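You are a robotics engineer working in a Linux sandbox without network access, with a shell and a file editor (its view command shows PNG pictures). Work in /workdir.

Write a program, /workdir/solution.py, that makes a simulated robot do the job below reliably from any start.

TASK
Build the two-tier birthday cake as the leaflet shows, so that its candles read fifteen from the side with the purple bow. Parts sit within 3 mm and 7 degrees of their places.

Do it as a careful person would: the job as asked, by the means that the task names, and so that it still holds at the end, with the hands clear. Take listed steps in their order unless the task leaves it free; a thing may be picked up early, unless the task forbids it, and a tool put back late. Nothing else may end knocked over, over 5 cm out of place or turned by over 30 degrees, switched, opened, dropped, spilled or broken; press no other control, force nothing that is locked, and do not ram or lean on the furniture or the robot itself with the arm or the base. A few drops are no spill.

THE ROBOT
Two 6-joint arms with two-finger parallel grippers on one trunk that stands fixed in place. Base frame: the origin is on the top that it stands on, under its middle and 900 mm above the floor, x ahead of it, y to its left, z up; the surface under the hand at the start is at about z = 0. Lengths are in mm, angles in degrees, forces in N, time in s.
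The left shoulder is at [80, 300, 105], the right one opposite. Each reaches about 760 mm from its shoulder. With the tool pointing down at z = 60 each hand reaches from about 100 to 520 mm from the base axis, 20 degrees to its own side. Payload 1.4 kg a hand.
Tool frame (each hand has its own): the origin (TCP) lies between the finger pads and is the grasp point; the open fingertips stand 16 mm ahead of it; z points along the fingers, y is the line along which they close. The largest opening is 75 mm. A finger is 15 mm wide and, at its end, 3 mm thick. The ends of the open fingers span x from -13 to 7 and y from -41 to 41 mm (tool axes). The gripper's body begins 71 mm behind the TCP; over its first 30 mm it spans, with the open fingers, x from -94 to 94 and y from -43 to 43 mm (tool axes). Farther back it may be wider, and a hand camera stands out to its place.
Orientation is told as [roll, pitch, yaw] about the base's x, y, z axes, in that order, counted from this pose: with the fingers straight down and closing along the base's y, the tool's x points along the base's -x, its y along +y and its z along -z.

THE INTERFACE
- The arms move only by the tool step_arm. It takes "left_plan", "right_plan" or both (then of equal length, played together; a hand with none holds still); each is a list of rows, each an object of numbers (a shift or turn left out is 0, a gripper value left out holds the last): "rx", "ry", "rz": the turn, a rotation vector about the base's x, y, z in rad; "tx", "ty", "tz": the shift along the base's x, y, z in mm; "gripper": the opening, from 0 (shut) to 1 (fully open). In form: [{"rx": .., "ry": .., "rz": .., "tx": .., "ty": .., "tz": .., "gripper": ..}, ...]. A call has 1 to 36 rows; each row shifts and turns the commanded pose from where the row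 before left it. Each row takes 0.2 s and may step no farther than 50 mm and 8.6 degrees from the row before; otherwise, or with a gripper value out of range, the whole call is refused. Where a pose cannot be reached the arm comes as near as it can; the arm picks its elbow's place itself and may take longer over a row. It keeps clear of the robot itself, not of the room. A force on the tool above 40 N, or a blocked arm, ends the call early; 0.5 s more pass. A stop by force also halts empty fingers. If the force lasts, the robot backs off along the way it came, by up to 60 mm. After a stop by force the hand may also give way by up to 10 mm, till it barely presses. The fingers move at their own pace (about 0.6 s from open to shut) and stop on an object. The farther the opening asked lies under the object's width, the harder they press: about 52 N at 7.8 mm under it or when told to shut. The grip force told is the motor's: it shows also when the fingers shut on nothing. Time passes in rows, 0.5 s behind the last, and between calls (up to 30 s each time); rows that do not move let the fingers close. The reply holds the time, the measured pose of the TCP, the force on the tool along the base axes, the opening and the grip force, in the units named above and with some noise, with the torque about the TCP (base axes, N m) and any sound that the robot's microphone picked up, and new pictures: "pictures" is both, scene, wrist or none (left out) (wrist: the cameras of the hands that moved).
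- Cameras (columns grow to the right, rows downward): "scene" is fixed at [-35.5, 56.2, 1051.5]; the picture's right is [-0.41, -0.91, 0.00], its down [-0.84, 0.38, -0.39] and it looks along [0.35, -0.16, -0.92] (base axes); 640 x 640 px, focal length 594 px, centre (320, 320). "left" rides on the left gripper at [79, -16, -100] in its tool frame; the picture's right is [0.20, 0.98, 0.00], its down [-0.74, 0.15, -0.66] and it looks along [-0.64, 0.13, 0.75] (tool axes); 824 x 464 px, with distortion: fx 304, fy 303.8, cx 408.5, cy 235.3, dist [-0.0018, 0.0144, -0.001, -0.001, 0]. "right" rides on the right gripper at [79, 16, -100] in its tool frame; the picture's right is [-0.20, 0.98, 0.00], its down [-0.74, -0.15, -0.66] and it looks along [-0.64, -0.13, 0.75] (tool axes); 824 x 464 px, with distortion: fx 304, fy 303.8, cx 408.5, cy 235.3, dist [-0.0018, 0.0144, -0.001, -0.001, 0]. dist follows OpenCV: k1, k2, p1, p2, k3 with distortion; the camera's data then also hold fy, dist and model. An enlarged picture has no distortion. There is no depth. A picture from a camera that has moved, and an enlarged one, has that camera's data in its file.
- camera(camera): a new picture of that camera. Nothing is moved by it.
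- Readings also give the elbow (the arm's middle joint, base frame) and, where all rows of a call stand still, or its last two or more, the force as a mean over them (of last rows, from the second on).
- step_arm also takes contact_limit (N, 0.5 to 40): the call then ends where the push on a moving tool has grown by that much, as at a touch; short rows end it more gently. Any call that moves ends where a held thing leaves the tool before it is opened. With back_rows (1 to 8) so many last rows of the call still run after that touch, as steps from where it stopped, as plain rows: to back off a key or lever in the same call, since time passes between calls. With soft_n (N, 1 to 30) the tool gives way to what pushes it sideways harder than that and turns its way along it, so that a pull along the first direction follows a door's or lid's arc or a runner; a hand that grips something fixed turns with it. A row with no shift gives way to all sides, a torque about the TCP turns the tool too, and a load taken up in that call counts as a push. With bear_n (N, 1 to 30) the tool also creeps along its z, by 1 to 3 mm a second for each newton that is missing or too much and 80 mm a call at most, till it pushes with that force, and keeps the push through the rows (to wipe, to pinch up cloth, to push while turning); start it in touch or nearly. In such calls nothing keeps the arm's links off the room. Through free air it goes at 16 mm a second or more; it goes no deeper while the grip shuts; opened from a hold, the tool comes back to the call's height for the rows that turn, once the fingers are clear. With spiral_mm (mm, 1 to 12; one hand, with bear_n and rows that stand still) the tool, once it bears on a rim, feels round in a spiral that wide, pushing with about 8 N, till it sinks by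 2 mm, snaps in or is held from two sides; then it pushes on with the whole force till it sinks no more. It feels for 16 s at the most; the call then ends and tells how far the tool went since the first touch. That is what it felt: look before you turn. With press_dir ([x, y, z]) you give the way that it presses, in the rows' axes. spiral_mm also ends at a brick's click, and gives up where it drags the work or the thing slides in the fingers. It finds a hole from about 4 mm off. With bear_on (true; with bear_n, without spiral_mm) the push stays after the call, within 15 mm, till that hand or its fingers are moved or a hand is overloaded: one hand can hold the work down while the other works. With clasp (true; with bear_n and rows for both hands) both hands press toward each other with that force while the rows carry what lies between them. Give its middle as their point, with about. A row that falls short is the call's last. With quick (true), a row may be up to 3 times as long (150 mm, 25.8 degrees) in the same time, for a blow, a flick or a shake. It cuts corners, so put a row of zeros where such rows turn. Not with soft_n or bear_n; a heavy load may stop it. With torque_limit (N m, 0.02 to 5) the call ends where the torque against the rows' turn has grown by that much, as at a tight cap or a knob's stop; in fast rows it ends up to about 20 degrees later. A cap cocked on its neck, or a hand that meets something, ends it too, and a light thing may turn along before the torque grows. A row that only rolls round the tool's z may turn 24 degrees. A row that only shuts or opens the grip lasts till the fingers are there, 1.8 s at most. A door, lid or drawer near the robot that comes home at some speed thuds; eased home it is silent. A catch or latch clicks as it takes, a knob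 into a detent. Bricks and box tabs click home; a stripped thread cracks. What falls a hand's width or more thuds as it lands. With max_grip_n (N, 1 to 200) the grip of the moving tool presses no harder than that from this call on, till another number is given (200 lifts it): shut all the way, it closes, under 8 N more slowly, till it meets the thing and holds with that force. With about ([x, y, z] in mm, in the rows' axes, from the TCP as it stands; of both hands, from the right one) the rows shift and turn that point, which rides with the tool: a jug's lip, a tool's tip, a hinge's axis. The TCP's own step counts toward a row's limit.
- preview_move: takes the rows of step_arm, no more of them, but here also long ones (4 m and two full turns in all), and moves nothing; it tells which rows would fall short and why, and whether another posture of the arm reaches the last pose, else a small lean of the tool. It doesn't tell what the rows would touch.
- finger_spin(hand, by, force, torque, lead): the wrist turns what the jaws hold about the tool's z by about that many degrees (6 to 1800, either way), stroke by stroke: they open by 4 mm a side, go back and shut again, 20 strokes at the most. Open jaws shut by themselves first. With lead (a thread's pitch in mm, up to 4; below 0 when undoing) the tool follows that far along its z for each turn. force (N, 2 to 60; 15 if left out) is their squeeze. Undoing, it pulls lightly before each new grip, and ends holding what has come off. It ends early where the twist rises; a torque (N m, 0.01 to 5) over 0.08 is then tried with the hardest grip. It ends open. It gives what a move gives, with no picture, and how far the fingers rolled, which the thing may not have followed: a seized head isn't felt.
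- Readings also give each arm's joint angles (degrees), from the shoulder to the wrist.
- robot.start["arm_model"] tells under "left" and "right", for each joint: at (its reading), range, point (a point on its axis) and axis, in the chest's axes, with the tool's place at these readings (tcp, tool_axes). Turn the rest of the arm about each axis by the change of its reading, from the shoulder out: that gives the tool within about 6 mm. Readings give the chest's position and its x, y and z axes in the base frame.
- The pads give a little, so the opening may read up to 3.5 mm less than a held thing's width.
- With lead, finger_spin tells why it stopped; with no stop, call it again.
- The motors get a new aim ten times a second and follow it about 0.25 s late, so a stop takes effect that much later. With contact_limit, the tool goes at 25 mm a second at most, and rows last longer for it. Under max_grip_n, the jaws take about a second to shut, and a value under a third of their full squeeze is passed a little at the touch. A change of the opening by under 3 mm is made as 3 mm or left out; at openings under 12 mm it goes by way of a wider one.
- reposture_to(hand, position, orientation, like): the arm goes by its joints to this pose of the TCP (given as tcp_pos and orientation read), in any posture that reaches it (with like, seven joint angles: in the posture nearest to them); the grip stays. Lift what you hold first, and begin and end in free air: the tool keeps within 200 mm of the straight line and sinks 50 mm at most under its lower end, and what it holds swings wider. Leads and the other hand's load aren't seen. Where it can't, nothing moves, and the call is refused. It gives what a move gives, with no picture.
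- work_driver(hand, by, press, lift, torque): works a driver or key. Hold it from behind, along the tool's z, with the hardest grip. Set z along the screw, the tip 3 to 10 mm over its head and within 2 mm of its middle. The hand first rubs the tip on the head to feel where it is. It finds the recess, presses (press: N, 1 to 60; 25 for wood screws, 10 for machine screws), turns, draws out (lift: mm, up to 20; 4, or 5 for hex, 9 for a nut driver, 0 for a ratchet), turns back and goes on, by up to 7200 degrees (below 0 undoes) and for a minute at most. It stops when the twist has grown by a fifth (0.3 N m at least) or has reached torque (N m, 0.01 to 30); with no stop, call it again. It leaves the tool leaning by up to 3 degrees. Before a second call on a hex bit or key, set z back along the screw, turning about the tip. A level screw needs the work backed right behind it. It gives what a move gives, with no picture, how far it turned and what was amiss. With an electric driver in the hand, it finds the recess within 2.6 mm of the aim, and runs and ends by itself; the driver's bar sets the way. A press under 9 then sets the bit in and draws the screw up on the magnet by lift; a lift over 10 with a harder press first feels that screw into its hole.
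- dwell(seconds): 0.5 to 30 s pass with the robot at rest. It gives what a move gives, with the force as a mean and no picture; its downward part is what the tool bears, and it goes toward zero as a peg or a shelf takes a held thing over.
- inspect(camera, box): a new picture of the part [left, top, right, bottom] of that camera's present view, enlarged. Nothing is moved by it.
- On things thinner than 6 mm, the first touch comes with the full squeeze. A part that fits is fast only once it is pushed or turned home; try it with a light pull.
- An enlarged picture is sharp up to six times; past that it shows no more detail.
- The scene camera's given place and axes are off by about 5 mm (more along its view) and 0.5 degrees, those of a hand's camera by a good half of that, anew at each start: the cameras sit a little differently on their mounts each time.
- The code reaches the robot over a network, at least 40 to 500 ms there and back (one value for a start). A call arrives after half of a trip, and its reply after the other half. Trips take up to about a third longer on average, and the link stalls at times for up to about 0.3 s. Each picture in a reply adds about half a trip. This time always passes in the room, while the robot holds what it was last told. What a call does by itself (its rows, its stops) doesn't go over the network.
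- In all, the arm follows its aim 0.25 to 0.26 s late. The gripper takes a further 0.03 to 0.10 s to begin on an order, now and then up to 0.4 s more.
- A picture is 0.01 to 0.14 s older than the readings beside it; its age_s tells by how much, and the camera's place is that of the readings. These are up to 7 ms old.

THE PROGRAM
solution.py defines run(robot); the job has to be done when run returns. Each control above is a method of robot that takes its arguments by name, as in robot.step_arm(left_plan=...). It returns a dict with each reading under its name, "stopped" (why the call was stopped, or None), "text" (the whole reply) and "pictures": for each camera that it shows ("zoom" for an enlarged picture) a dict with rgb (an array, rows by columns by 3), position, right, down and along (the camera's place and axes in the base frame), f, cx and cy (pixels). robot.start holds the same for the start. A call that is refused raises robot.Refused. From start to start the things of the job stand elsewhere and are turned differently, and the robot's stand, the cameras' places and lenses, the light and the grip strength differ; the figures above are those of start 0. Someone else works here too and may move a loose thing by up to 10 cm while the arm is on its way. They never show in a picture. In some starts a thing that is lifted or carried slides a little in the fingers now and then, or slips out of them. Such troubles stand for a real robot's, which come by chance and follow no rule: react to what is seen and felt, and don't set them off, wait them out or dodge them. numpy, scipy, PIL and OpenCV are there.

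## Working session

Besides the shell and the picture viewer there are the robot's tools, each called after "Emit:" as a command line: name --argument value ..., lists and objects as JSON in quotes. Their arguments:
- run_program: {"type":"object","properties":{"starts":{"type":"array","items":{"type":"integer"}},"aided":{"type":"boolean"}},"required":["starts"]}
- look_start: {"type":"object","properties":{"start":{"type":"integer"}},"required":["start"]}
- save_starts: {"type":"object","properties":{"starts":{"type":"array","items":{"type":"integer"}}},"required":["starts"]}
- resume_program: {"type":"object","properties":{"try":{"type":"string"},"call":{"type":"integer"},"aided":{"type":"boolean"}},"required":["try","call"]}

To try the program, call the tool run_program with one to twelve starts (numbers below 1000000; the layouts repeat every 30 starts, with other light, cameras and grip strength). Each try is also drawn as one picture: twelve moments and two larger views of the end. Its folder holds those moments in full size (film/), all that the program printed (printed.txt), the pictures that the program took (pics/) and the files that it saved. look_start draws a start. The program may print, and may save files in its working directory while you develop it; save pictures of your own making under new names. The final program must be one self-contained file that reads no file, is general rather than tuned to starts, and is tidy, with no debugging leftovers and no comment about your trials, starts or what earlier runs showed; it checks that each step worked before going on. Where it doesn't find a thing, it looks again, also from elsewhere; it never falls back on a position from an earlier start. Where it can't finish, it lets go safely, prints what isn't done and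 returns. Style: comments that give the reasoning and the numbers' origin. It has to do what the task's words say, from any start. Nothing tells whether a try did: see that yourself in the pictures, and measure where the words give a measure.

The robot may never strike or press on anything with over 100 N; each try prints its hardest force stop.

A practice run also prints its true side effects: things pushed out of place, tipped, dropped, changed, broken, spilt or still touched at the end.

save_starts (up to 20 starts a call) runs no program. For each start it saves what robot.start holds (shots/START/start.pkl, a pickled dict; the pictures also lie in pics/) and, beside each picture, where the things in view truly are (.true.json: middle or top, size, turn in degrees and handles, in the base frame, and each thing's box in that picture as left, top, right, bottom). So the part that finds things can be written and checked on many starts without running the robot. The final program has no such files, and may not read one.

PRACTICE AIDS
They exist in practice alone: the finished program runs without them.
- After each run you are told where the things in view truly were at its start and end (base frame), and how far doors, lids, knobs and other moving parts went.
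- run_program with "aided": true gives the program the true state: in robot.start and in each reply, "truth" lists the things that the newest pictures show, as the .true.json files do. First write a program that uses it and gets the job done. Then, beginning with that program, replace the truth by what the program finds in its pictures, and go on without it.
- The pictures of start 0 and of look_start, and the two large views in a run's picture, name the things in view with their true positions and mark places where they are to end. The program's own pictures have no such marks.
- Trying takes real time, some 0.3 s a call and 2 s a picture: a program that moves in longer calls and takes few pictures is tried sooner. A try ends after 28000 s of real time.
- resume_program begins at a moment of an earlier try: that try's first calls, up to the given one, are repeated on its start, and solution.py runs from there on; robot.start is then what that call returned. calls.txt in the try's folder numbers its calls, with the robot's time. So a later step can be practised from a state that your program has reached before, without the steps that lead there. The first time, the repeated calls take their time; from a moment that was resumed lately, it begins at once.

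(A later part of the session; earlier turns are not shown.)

```bash
cd /workdir; for b in 018 019 020 021 022 023; do echo "#### $b"; for d in runs/${b}_start*; do n=$(grep -c SHUT $d/log.txt); echo "${d##*start} n=$n: $(grep SHUT $d/log.txt | tail -1 | cut -d']' -f2- | sed 's/SHUT//' | cut -c1-190)"; done; done
```

```text
#### 018
32 n=0: 
60 n=0: 
61 n=0: 
63 n=0: 
64 n=0: 
65 n=0: 
#### 019
100 n=11:   19 dent 1.5 off 0.1 w0 13.7 max 7 [(7.8, 0.7), (7.8, 0.2), (7.8, 0.6), (7.8, 0.5), '|', (7.8, 0.5), (7.8, 0.2), (7.8, 0.8), (7.8, 0.6)] 
101 n=19:   19 dent 1.5 off 1.0 w0 13.9 max 4 [(7.0, 4.3), (6.6, 3.9), (6.6, 3.3), (6.6, 3.3), '|', (6.5, 2.5), (6.6, 3.0), (6.6, 2.8), (6.6, 3.0)] 
102 n=19:   19 dent 1.5 off -1.4 w0 13.6 max 6 [(7.3, 28.4), (7.7, 6.2), (7.7, 5.0), (7.3, 4.4), '|', (7.3, 4.6), (7.3, 4.4), (7.3, 4.9), (7.3, 4.3)] 
103 n=15:   19 dent 1.5 off -1.3 w0 14.5 max 6 [(7.8, 0.0), (7.8, 0.0), (7.8, 0.1), (7.8, 0.0), '|', (7.8, 0.0), (7.8, 0.1), (7.8, 0.0), (7.8, 0.2)] 
104 n=8:   11 dent 1.5 off 0.7 w0 13.5 max 7 [(9.0, 0.1), (9.0, 0.1), (9.0, 0.1), (9.0, 0.0), '|', (9.0, 0.1), (9.0, 0.3), (9.0, 0.1), (9.0, 0.1)] 
105 n=5:   9 dent 1.5 off 1.5 w0 14.4 max 6 [(8.0, 6.3), (8.0, 4.6), (8.0, 4.0), (7.6, 2.8), '|', (7.6, 3.4), (7.6, 2.8), (7.6, 2.7), (7.6, 3.1)] 
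106 n=3:   19 dent 1.5 off 1.1 w0 13.2 max 6 [(8.6, 0.1), (8.6, 0.1), (8.6, 0.0), (8.6, 0.0), '|', (8.6, 0.0), (8.6, 0.0), (8.6, 0.1), (8.6, 0.0)] 
107 n=9:   18 dent 1.5 off 1.1 w0 13.4 max 6 [(8.8, 0.0), (8.8, 0.2), (8.8, 0.1), (8.8, 0.0), '|', (8.8, 0.1), (8.8, 0.1), (8.8, 0.1), (8.8, 0.1)] 
96 n=20:   19 dent 1.5 off 0.0 w0 14.0 max 7 [(7.9, 0.0), (7.9, 0.1), (7.9, 0.2), (7.9, 0.1), '|', (7.9, 0.0), (7.9, 0.1), (7.9, 0.0), (7.9, 0.3)] 
97 n=5:   7 dent 1.5 off -1.3 w0 14.6 max 4 [(7.2, 51.2), (7.4, 2.4), (7.4, 2.4), (7.4, 3.1), '|', (7.4, 2.5), (7.4, 2.7), (7.4, 2.3), (7.4, 2.4)] 
98 n=19:   19 dent 1.5 off 0.6 w0 14.3 max 6 [(7.8, 0.0), (7.8, 0.0), (7.8, 0.2), (7.8, 0.2), '|', (7.8, 0.3), (7.8, 1.1), (7.8, 0.1), (7.8, 0.1)] 
99 n=6:   16 dent 1.5 off 0.2 w0 13.4 max 7 [(8.9, 0.1), (8.9, 0.0), (8.9, 0.1), (8.9, 0.1), '|', (8.9, 0.1), (8.9, 0.0), (8.9, 0.1), (8.9, 0.0)] 
#### 020
108 n=9:   8 ask 0 off -0.4 w0 15.5 max 5 [(9.5, 31.8), (8.0, 25.5), (7.5, 21.2), (7.0, 20.2)] BAD
109 n=6:   5 ask 8.5 off 2.3 w0 15.7 max 6 [(10.1, 2.3), (10.1, 3.1), (10.3, 3.2), (10.3, 2.8), '|', (9.7, 8.1), (9.5, 7.3), (9.5, 7.3), (9.5, 7.1)] 
110 n=21:   20 ask 0 off 0.9 w0 16.0 max 5 [(8.7, 31.0), (7.5, 24.5), (7.0, 20.1), (6.6, 18.9)] BAD
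111 n=3:   2 ask 8.5 off 0.2 w0 15.5 max 5 [(10.4, 16.7), (9.7, 3.1), (9.9, 3.7), (9.9, 3.9), '|', (9.5, 9.3), (9.4, 8.0), (9.4, 7.4), (9.4, 6.6)] 
112 n=12:   11 ask 0 off -0.6 w0 16.6 max 6 [(11.0, 8.4), (10.6, 5.9), (10.3, 4.7), (10.2, 4.2), '|', (9.1, 23.7), (8.2, 19.7), (7.7, 17.0), (7.0, 8.2)] BAD
113 n=2:   1 ask 8.5 off -0.3 w0 15.6 max 6 [(9.4, 3.0), (9.5, 4.5), (9.7, 5.0), (9.7, 5.1), '|', (9.7, 4.6), (9.7, 4.9), (9.7, 5.0), (9.7, 5.0)] 
114 n=1:   0 ask 0 off 0.1 w0 15.9 max 5 [(11.2, 7.0), (10.8, 5.2), (10.7, 3.8), (10.7, 3.3), '|', (8.8, 19.0), (8.1, 47.8), (7.4, 8.1), (7.5, 8.6)] BAD
115 n=0: 
116 n=4:   3 ask 0 off -0.0 w0 16.3 max 6 [(10.0, 6.9), (9.7, 4.9), (9.5, 3.6), (8.0, 27.2)] BAD
117 n=7:   6 ask 8.5 off -1.5 w0 16.6 max 5 [(10.8, 2.5), (10.8, 2.6), (10.8, 2.5), (10.8, 2.1), '|', (10.1, 7.1), (10.1, 6.6), (10.1, 5.6), (9.7, 8.3)] 
118 n=1:   0 ask 0 off 1.2 w0 16.0 max 5 [(8.8, 26.3), (8.0, 21.5), (7.2, 18.7), (7.2, 16.7)] BAD
119 n=2:   1 ask 8.5 off 1.0 w0 15.7 max 6 [(9.4, 3.1), (9.4, 4.9), (9.4, 5.1), (9.4, 5.1), '|', (9.4, 5.4), (9.4, 4.5), (9.4, 5.4), (9.4, 5.5)] 
#### 021
120 n=4:    |15.5,200 15.1/0.1 |10.9,200 11.1/0.1 11.1/0.0 11.1/0.1 |0,1 8.7/2.5 8.7/2.7 8.8/2.8 |,4 8.8/2.7 8.8/2.5 |,9.5 8.3/8.6 8.1/6.5 8.1/6.5
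121 n=10:    |14.4,200 14.5/0.1 |8.5,1.5 9.3/22.0 9.0/6.7 !
123 n=10:    |15.5,200 15.2/0.1 |10.5,200 10.1/0.4 10.1/0.9 10.1/0.1 10.1/0.3 |8.5,1 8.6/25.0 9.4/2.2 !
124 n=2:    |15.5,200 15.6/0.0 |10.9,200 10.4/0.1 10.4/0.0 10.4/0.0 |0,1 8.9/20.9 7.4/4.1 7.8/5.3 |,4 7.8/5.7 7.8/5.7 |,9.5 7.8/5.8 7.8/6.3 7.8/6.4
125 n=10:    |14.4,200 14.4/0.1 |8.5,1.5 9.1/20.4 9.9/0.1 !
126 n=5:    |14.4,200 14.8/0.1 |10.6,1.5 10.8/0.9 10.8/0.9 10.8/0.3 |0,1.5 9.4/19.9 7.9/4.9 8.3/6.3 |,4.5 8.3/5.8 8.3/5.6 |,9.5 8.3/5.6 8.3/6.0 8.3/6.0
127 n=5:    |15.5,200 15.1/0.0 |10.5,200 10.4/1.2 10.4/1.1 10.4/0.9 10.4/0.7 |8.5,1 10.1/2.6 9.7/2.5 9.7/2.0 |,4 9.7/1.2 9.7/2.2 |,9.5 9.0/7.4 6.8/56.9 !
130 n=3:    |14.4,200 14.2/0.1 |10.6,1.5 10.2/0.0 10.2/0.0 10.2/0.0 |0,1.5 8.6/24.4 7.5/18.2 7.0/5.5 |,4.5 7.0/5.7 7.2/6.9 |,9.5 7.2/6.5 7.2/6.2 7.2/6.4
#### 022
120 n=: 
123 n=: 
#### 023
123 n=: grep: runs/022_start120/log.txt: No such file or directory
grep: runs/022_start120/log.txt: No such file or directory
grep: runs/022_start123/log.txt: No such file or directory
grep: runs/022_start123/log.txt: No such file or directory
grep: runs/023_start123/log.txt: No such file or directory
grep: runs/023_start123/log.txt: No such file or directory
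```

```bash
cd /workdir; ls; wc -l src/*
```

```text
__pycache__
build
build.py
cal0.py
cal1.py
cm.py
dv.py
ed.py
exp
fitk.py
g0.py
jl.py
kin0.py
lg.py
log.txt
mont.py
pics
rect.py
rp.py
runs
shots
solution.py
src
src_bak_1430
start0
surv.py
tmp
tr.py
   181 src/a_geo.py
   238 src/b_shapes.py
   437 src/c_vision.py
   320 src/d_find.py
   180 src/e_plan.py
   231 src/e_take.py
   255 src/f_move.py
   187 src/g_look.py
   316 src/h_job.py
  2345 total
```

```bash
cd /workdir; cat src/h_job.py; cat exp/tail.py
```

```text
# ---------------------------------------------------------------- the job

# How far a part's tip may miss and still be led in: the hole's half width less the tip's.
CATCH = {PILLAR: 4.5, SMALL_CAKE: 2.2, CROWN: 2.2, **dict.fromkeys(ROSES.values(), 3), **dict.fromkeys(CANDLES.values(), 2)}
TRIES = 9            # for each place


class Place:
    """Where a part belongs: at a pose in the frame of one of the cakes, in a step of the leaflet."""

    def __init__(self, step, shape, base, *position):
        self.step, self.shape, self.base, self.local = step, shape, base, pose(position)
        self.thing = None


class Job:
    def __init__(self, robot):
        self.rig = Rig(robot)
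        self.world, self.arms, self.eyes = self.rig.world, self.rig.arms, Lookout(self.rig)
        self.aim = None          # the place that the part in hand is meant for
        self.places = [
            *(Place(2, PILLAR, BIG_CAKE, x, y, BIG_TOP - 32) for x, y in PILLAR_HOLES),
            *(Place(3, ROSES[name], BIG_CAKE, x, y, BIG_TOP - 24) for name, holes in ROSE_HOLES.items() for x, y in holes),
            Place(4, SMALL_CAKE, BIG_CAKE, 0, 0, BIG_TOP + 62 - SMALL_PEG),
            Place(5, CROWN, SMALL_CAKE, 0, 0, SMALL_TOP),
            *(Place(6, CANDLES[name], SMALL_CAKE, x, y, SMALL_TOP - CANDLE_PEG) for name, (x, y) in SLOTS.items())]

    def base(self, place):
        return self.world.named(place.base)[0]

    def seat(self, place):
        return self.base(place).T @ place.local

    def sits(self, place, thing):
        """Whether a part is measured to be in a place: the task's limits, and half a mm for the measuring."""
        off = inv(self.seat(place) @ thing.shape.middle) @ self.world.where(thing) @ thing.shape.middle
        turn = angle_between(off[:3, 2], UP) if thing.shape.round else np.linalg.norm(to_twist(off)[3:])
        return np.linalg.norm(off[:2, 3]) < 3.5 and abs(off[2, 3]) < 3 and turn < 7 * DEG

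    def loose(self, shape):
        return [t for t in self.world.named(shape) if t not in [place.thing for place in self.places]]

    # -- gripping

    def take(self, plan):
        """Grips a part where it lies, or from the other hand."""
        thing, hand, giver, arm = plan.thing, plan.hand, plan.thing.hand, self.arms[plan.hand]

        def tool(back):
            return self.world.where(thing) @ plan.grip @ pose((0, 0, -back))

        self.rig.go(hand, self.world.readings_for(hand, tool(BACK)), plan.width + SPARE, ask=giver is None)
        outside = arm.tool
        try:
            for back in (BACK / 2, 0):
                self.confirm(plan, first=back > 0)
                arm.slide(tool(back), plan.width + SPARE)
                arm.settle(tool(back), np.zeros(3), np.diag([1, 1, 0.7, 25, 25, 25]), 2.5 if back else 1.5, 3)
            arm.shut(gently=thing.shape is SMALL_CAKE)
            if not (arm.holds() and plan.width - 7 < arm.state.width < plan.width + 6):
                self.world.shunned[hand].append(arm.state.q)
                raise Astray(thing, f"the fingers missed the {thing.shape.name}")
        except Setback:
            arm.open_to(plan.width + SPARE)
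            arm.slide(outside)
            raise
        self.world.hand_to(thing, hand)
        if giver:
            self.withdraw(giver)
        else:
            arm.slide(shifted(arm.tool, lift_height(thing.shape, self.world.where(thing)) * UP))
        self.gauge(thing)

    def confirm(self, plan, first):
        """Checks from close by that a part is as the plan has it, and that the grip still has room."""
        thing = plan.thing
        if thing.hand:
            self.eyes.gauge(thing, [plan.hand, thing.hand][:1 + first], (0.7, 2) if first else (0.2, 0.5))
            return
        before = thing.T
        if self.eyes.look(plan.hand, thing)[0] < (thing.enough if first else FITS):
            raise Astray(thing, f"the {thing.shape.name} is not as it was")
        space, tools = Space(self.world, plan.hand, [thing], []), np.array([before, thing.T]) @ plan.grip
        was, now = space.gap(space.joints(tools), plan.width + SPARE)
        if now < min(was, 0) - 3:
            raise Setback(f"the {thing.shape.name} calls for another grip")

    def gauge(self, thing):
        """Makes sure of a part's pose in the hand; where the hand's own camera cannot, the other helps."""
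        hand, eyes = thing.hand, []
        if self.eyes.gauge(thing, [hand], (1.5, 4)):
            return
        for _ in range(3):
            eyes.append(self.world.camera(self.rig.views[-1 - bool(eyes)])[:3, 3])
            seen = self.eyes.view_from(OTHER[hand], apply(self.world.where(thing), thing.shape.skin), eyes, without=[thing], rise=(5, 60))
            if self.eyes.gauge(thing, [OTHER[hand]] * seen + [hand], (1.5, 4)):
                return
        self.lay_down(thing)
        raise Astray(thing, f"the {thing.shape.name} could not be made out in the hand")

    def withdraw(self, hand):
        """Eases the arm, so that it does not spring, opens the fingers and backs them out."""
        arm = self.arms[hand]
        arm.shift_joints(np.zeros(6))
        arm.open_to(arm.state.width + LET_GO + 2)
        arm.slide(arm.tool @ pose((0, 0, -BACK)))

    def let_go(self, thing):
        hand = thing.hand
        self.world.hand_to(thing, None)
        self.withdraw(hand)

    def set_down(self, thing, T):
        hand, arm = thing.hand, self.arms[thing.hand]
        self.rig.go(hand, self.world.readings_for(hand, shifted(T, 26 * UP) @ inv(thing.T), arm.load))
        self.eyes.gauge(thing, [hand], (1, 2))
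        for height in (12, -2):
            arm.slide(shifted(T, height * UP) @ inv(thing.T), step=5)
            arm.settle(shifted(T, height * UP) @ inv(thing.T), thing.T[:3, 3], np.diag([1, 1, 0.1, 40, 40, 40]), 2.5, 3 * (height > 0))
        self.let_go(thing)
        self.world.reset(thing, T, (3, 3, 1, 1, 1, 4))
        self.eyes.look(hand, thing)

    def lay_down(self, thing):
        """Frees the hand: the small cake goes back where it stood, any other part onto the bare table."""
        T = thing.stood if thing.shape is SMALL_CAKE else resting_place(self.world, thing)
        if T is None:
            raise Setback(f"no room to lay the {thing.shape.name} down")
        self.set_down(thing, T)

    # -- placing

    def put(self, plan, place):
        """Lowers a held part into its seat, watched by both cameras."""
        thing, hand, arm, depth = plan.thing, plan.hand, self.arms[plan.hand], SINKS[place.shape]
        base, turn = self.base(place), plan.grip @ plan.thing.T

        def tool(height, aside=(0, 0)):
            return shifted(self.seat(place), (*aside, height)) @ turn @ inv(thing.T)

        def height():
            return self.world.where(thing)[2, 3] - self.seat(place)[2, 3]

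        def gauge(spread_):
            if not self.eyes.gauge(thing, [OTHER[hand], hand], spread_, base):
                raise Setback(f"the {thing.shape.name} cannot be made out above its place")

        self.rig.go(hand, self.world.readings_for(hand, tool(depth + 18), arm.load))
        sweep = [self.world.arm_solids(hand, ArmState(self.world.readings_for(hand, T), 0, arm.state.width + LET_GO))
                 for T in (tool(depth + 18), tool(0), tool(0) @ pose((0, 0, -BACK)))]
        self.eyes.view_from(OTHER[hand], apply(shifted(self.seat(place), (depth + 4) * UP), thing.shape.skin),
                            apply(tool(0), CAMERA[hand][None, :3, 3]), sweep, [thing], rise=(15, 50))
        gauge((2.5, 5))
        try:
            # If the measured spot is missed twice, spots round it are tried.
            for aside in np.vstack([np.zeros((2, 2)), circle(0.8 * CATCH[thing.shape], 0, n=5)[[0, 2, 4, 1, 3], :2]]):
                arm.slide(tool(depth + 6, aside))
                gauge((0.5, 1))
                arm.poke(tool(depth, aside), thing.T[:3, 3], 45 if thing.shape is SMALL_CAKE else 20, CATCH[thing.shape] / 3)
                # Short steps keep the push under 7 N, should the part stand on the hole's rim.
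                while depth - 3 > (before := height()) > 1:
                    arm.slide(tool(max(before - (6 if before > depth - 8 else 10), -3)), step=4)
                    if height() > before - 2:
                        break
                if height() < max(depth - 12, 3.5):
                    gauge((2, 3))
                    if height() < max(depth - 12, 3.5):
                        break
                arm.slide(shifted(arm.tool, (depth + 5 - height()) * UP))
                self.world.loosen(thing, (1, 2.5))
            else:
                self.world.shunned[hand].append(arm.state.q)
                raise Setback(f"the {thing.shape.name} does not find its way in")
            if height() > 1.5:
                arm.slide(tool(max(height() - 10, -4)), step=4)
        except Setback:
            arm.slide(shifted(arm.tool, max(depth + 18 - height(), 0) * UP))
            raise
        self.let_go(thing)
        # Let go, the part drops home and rights itself.
        T = self.seat(place) @ pose(R=rot(2, to_twist(inv(self.seat(place)) @ thing.T)[5] * thing.shape.round))
        self.world.reset(thing, T, (1, 1, 3, 2, 2, 2))
        shares = [self.eyes.look(camera, base, thing)[1] for camera in (OTHER[hand], hand)]
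        if not any(share >= FITS for share in shares):
            raise Astray(thing, f"the {thing.shape.name} is not seen in its place")
        if not self.sits(place, thing):
            raise Setback(f"the {thing.shape.name} does not sit right")

    def carry(self, thing, place):
        """Gets a held part into its place, from hand to hand if need be."""
        for _ in range(5):
            plan = plan_held(self.world, thing, self.seat(place))
            if plan.cost == np.inf:
                break
            if plan.at is None:
                return self.put(plan, place)
            self.rig.go(thing.hand, self.world.readings_for(thing.hand, plan.at @ inv(thing.T)))
            self.take(plan)
        self.lay_down(thing)
        raise Astray(thing, f"the {thing.shape.name} could not be got to its place with that grip")

    def hardest_first(self, places):
        """A place that its neighbours would make hard to reach is filled before them."""
        def cost(place):
            others = [p.shape.solids.at(self.seat(p)) for p in places if p is not place]
            return min(place_costs(self.world, hand, place.shape, Grips.of(place.shape), self.seat(place), others).min()
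                       for hand in HANDS)

        return sorted(places, key=cost, reverse=True) if len(places) > 1 else places

    def fetch(self, places):
        """Picks up a part for one of these places."""
        known = [place for place in self.hardest_first(places) if self.loose(place.shape)]
        if not known:
            return self.eyes.seek_everywhere()
        options = []
        for bold, place in itertools.product((False, True), known):
            options.append((plan_pick(self.world, self.loose(place.shape), self.seat(place), bold), place))
            if options[-1][0].cost < 5 * HANDOVER_COST:
                break
        plan, place = min(options, key=lambda option: option[0].cost)
        if plan.cost == np.inf:
            self.world.shunned = {hand: [] for hand in HANDS}
            raise Astray(self.loose(place.shape)[0], f"no grip suits the {place.shape.name}")
        self.aim, plan.thing.stood = place, plan.thing.T
        self.take(plan)
        if plan.at is not None:
            self.set_down(plan.thing, plan.at)

    def fill(self, places):
        """One attempt to fill one of these places, from whatever state the last one left."""
        held = [t for t in self.world.things if t.hand]
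        if not held:
            self.fetch(places)
        for thing in [t for t in self.world.things if t.hand]:
            self.carry(thing, self.aim)

    def recover(self, setback):
        """Makes the model true again after a setback."""
        lost = [setback.thing] if isinstance(setback, Astray) and not setback.thing.hand else []
        for thing in [t for t in self.world.things if t.hand]:
            self.arms[thing.hand].send(np.zeros((3, 6)))
            if not self.arms[thing.hand].holds():
                self.world.hand_to(thing, None)
                lost.append(thing)
        for thing in lost:
            self.eyes.seek(thing)

    def open_places(self):
        """The places still to be filled in the first unfinished step of the leaflet."""
        for step in sorted({place.step for place in self.places}):
            places = [place for place in self.places if place.step == step]
            for place in places:
                if place.thing not in self.world.things:
                    place.thing = next((t for t in self.loose(place.shape) if not t.hand and self.sits(place, t)), None)
                    if place.thing:
                        self.world.shunned = {hand: [] for hand in HANDS}
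            if not all(place.thing for place in places):
                return [place for place in places if not place.thing]
        return []

    def review(self):
        """Looks at the finished cake from several sides. A part that no view finds in its place is sought anew."""
        places, eyes, shares = [place for place in self.places if place.shape is not PILLAR], [], []
        things = [place.thing for place in places]
        points = np.vstack([apply(t.T, t.shape.skin[:8]) for t in things])
        for thing in things:
            self.world.loosen(thing, (1, 2))
        for hand in HANDS:
            for _ in range(2):
                if self.eyes.view_from(hand, points, eyes, without=things, distance=(230, 330), rise=(10, 45)):
                    shares.append(self.eyes.look(hand, *things))
                    eyes.append(self.world.camera(self.rig.views[-1])[:3, 3])
            self.rig.make_way(hand)
        for place, seen in zip(places, np.transpose(shares)):
            if (seen < FITS).sum() > 1 and not (seen >= FITS).any() or not self.sits(place, place.thing):
                raise Astray(place.thing, f"the {place.shape.name} has not stayed in its place")

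    def build(self):
        """Works through the leaflet; tells whether all is done."""
        tries = collections.Counter()
        while True:
            places = self.open_places()
            state = sum(place.thing is not None for place in self.places)
            tries[state] += 1
            if tries[state] > TRIES:
                return False
            try:
                if not places:
                    self.review()
                    return True
                self.fill(places)
            except Setback as setback:
                print(setback)
                with contextlib.suppress(Setback):
                    self.recover(setback)

    def stand_clear(self):
        for thing in [t for t in self.world.things if t.hand] * 3:
            with contextlib.suppress(Setback):
                if thing.hand:
                    self.lay_down(thing)
        self.rig.stand_back()


def run(robot):
    job = Job(robot)
    try:
        job.eyes.survey()
    except Setback as setback:
        print(f"Nothing is built: {setback}.")
        return
    done = job.build()
    job.stand_clear()
    missing = [place.shape.name for place in job.places if place.thing not in job.world.things]
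    print("The cake is built." if done else f"Not done: {', '.join(missing) or 'the last check'}.")


# ======================================================== development tail
import os, pickle, time, traceback, builtins, sys
NAMES={'pillar':'white cake pillar','red rose':'red rose pick','yellow rose':'yellow rose pick','crown':'gold crown topper','candle 1':'purple one candle','candle 5':'purple five candle','small cake':'small pink cake','large cake':'large pink cake'}
np.set_printoptions(linewidth=200,suppress=True,precision=2)
class Log:
    def __init__(s,robot): s.r=robot;s.start=robot.start;s.Refused=robot.Refused;s.L=[('start',{},s.slim(robot.start))];s.t=robot.start['time'];s.n0=0;s.truth=[]
    def slim(s,r): return dict(r,pictures={c:{k:v for k,v in p.items() if k!='rgb'} for c,p in r['pictures'].items()})
    def __getattr__(s,n):
        if n.startswith('__'): raise AttributeError(n)
        def f(**k):
            r=getattr(s.r,n)(**k);s.L.append((n,k,s.slim(r)));s.t=r.get('time',s.t)
            if r['pictures']: s.truth=r.get('truth',[]);s.npic=s.__dict__.get('npic',0)+1
            return r
        return f
LOG=None
def print(*a):
    with open('log.txt','a') as f: builtins.print(f'[{len(LOG.L)-1+LOG.n0} t{LOG.t:.0f} c{time.process_time():.0f}]',*a,file=f)
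SHAPES={x.name:x for x in (BIG_CAKE,LEAFLET,*BOARDS.values(),*STATIONS,BOTTLE,BOTTLE_CAP)}
CLASSES={c.__name__:c for c in (Job,Lookout,Place,Rig,Arm,World,Thing,View,ArmState,Plan,Solids,Lines)}
class Pk(pickle.Pickler):
    def persistent_id(s,o):
        if isinstance(o,Shape): return 'S'+o.name
        if isinstance(o,Log): return 'R'
        if isinstance(o,type) and CLASSES.get(o.__name__) is o: return 'C'+o.__name__
class Un(pickle.Unpickler):
    def persistent_load(s,p): return SHAPES[p[1:]] if p[0]=='S' else CLASSES[p[1:]] if p[0]=='C' else LOG
def dump(o,f):
    with open(f,'wb') as h: Pk(h).dump(o)
def checkpoint(job):
    n=len(LOG.L)-1+LOG.n0;v=job.rig.views;job.rig.views=v[-2:];dump(job,f'ck{n}.pkl');job.rig.views=v;print('checkpoint',n)
_measure=World.measure
SEEN=[]
def measure(self,view,thing,guess=None,need=0.5):
    l=_measure(self,view,thing,guess,need)
    if getattr(view,'verbose',False) and thing.shape.name in NAMES:
        T=self.where(thing,view.arms);c=(T@thing.shape.middle)[:3,3];tt=[t for t in getattr(view,'truth',[]) if t['name']==NAMES[thing.shape.name]];e=''
        if tt:
            t=min(tt,key=lambda t:np.linalg.norm(c-t['centre']));e=f"err {(c-t['centre']).round(1)} tilt {np.arccos(min(1,T[2,2]))/DEG:.0f}/{t['tilt']}"
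        if l is not None and (thing.shape is not BIG_CAKE or l.share<.65):
            print('  see',view.hand[0],thing.shape.name,thing.hand or '',f'{l.share:.2f} n{l.count}/{l.whole} s{l.surprise:.1f}',(l.twist*[1,1,1,57,57,57]).round(1),e)
            if thing.shape is not BIG_CAKE and l.share<.75: save_crop(view,l)
    return l
def save_crop(view,l,size=200):
    lo=l.pixels.min(0);hi=l.pixels.max(0);c=(lo+hi)/2;w=(hi-lo).max()*.65+14;s=size/(2*w)
    M=np.array([[s,0,size/2-s*c[0]],[0,s,size/2-s*c[1]]]);im=cv2.warpAffine(view.rgb,M,(size,size),flags=cv2.INTER_CUBIC)
    for p,t in zip(l.pixels,l.trust):
        a=M@np.r_[p,1];cv2.circle(im,(int(a[0]*16),int(a[1]*16)),13,(0,255,0) if t>.6 else (255,0,255),-1,cv2.LINE_AA,4)
    os.makedirs('crops',exist_ok=True);cv2.imwrite(f'crops/{len(LOG.L)-1+LOG.n0:04d}_{len(os.listdir("crops")):03d}_{view.hand[0]}_{l.share*100:.0f}.jpg',im[...,::-1])
World.measure=measure
_look=Lookout.look
def look(self,hand,*things):
    p=self.rig.picture
    def picture(h):
        v=p(h);v.verbose=True;v.truth=LOG.truth;return v
    self.rig.picture=picture
    try: return _look(self,hand,*things)
    finally: del self.rig.picture
Lookout.look=look
def traced(owner,name,fmt):
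    f=getattr(owner,name) if owner else globals()[name]
    def g(*a,**k):
        t=time.process_time();r=f(*a,**k);print(name,fmt(r,*a),f'({time.process_time()-t:.0f}s)');return r
    setattr(owner,name,g) if owner else globals().__setitem__(name,g)
def leanof(T): return f"lean {np.arccos(np.clip(-T[2,2],-1,1))/DEG:.0f}"
def fplan(p,*a): return f"{p.thing.shape.name} {p.hand} cost {p.cost:.1f} w{p.width:.0f} z{p.grip[2,3]:.0f} {leanof(p.grip)} at {None if p.at is None else p.at[:3,3].round()}" if p.hand else 'none'
traced(None,'plan_pick',lambda p,*a:fplan(p)+(f" from {p.thing.T[:3,3].round()} tilt {np.arccos(p.thing.T[2,2])/DEG:.0f}" if p.hand else ''));traced(None,'plan_held',fplan)
traced(Lookout,'find_missing',lambda r,*a:[(t.shape.name,round(t.score,2),(t.T@t.shape.middle)[:3,3].round().astype(int).tolist(),round(np.arccos(np.clip(t.T[2,2],-1,1))/DEG)) for t in r])
traced(Arm,'shut',lambda r,arm,*a:(arm.state.width,arm.squeeze))
traced(Arm,'poke',lambda r,arm,goal,tip,*a:((apply(arm.tool,tip[None])-apply(goal,tip[None]))[0].round(1),LOG.L[-1][2][arm.hand+'_force']))
traced(Lookout,'gauge',lambda r,*a:r)
_let_go=Job.let_go
def let_go(self,thing):
    print('let go',(inv(self.seat(self.aim))@self.world.where(thing))[:3,3].round(1),LOG.L[-1][2][thing.hand+'_force']);_let_go(self,thing)
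Job.let_go=let_go
_sits=Job.sits
def sits(self,place,thing):
    off=inv(self.seat(place)@thing.shape.middle)@self.world.where(thing)@thing.shape.middle;r=_sits(self,place,thing)
    if np.linalg.norm(off[:3,3])<20: print('sits',thing.shape.name,r,off[:3,3].round(1),'tilt %.1f'%(angle_between(off[:3,2],UP)/DEG),'' if thing.shape.round else 'yaw %.1f'%(to_twist(off)[5]/DEG))
    return r
Job.sits=sits
_may=Arm.may_follow
def may(self,path):
    r=_may(self,path)
    if not r: print('refused',self.hand,(self.rig.world.shunned[self.hand][-1]/DEG).round(),LOG.L[-1][2]['text'].split('(')[-1][:80])
    return r
Arm.may_follow=may
_fill=Job.fill
def fill(self,*a):
    checkpoint(self);return _fill(self,*a)
Job.fill=fill
_Sb=Setback.__init__
def sb(self,*a):
    Exception.__init__(self,*a);print('SETBACK',*a)
Setback.__init__=sb
_run=run
def run(robot):
    global LOG
    LOG=Log(robot)
    try:
        if RESUME:
            LOG.n0=RESUME[1];job=Un(open(f'/workdir/runs/{RESUME[0]}/ck{RESUME[1]}.pkl','rb')).load();print('done',job.build());job.stand_clear()
        else: _run(LOG)
    except Exception: print(traceback.format_exc());builtins.print(traceback.format_exc()[-300:])
    finally:
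        pickle.dump(LOG.L,open('log.pkl','wb'))
        t=open('log.txt').read();builtins.print(t.split('\n')[-2][:100],'| setbacks',t.count('SETBACK'))
```

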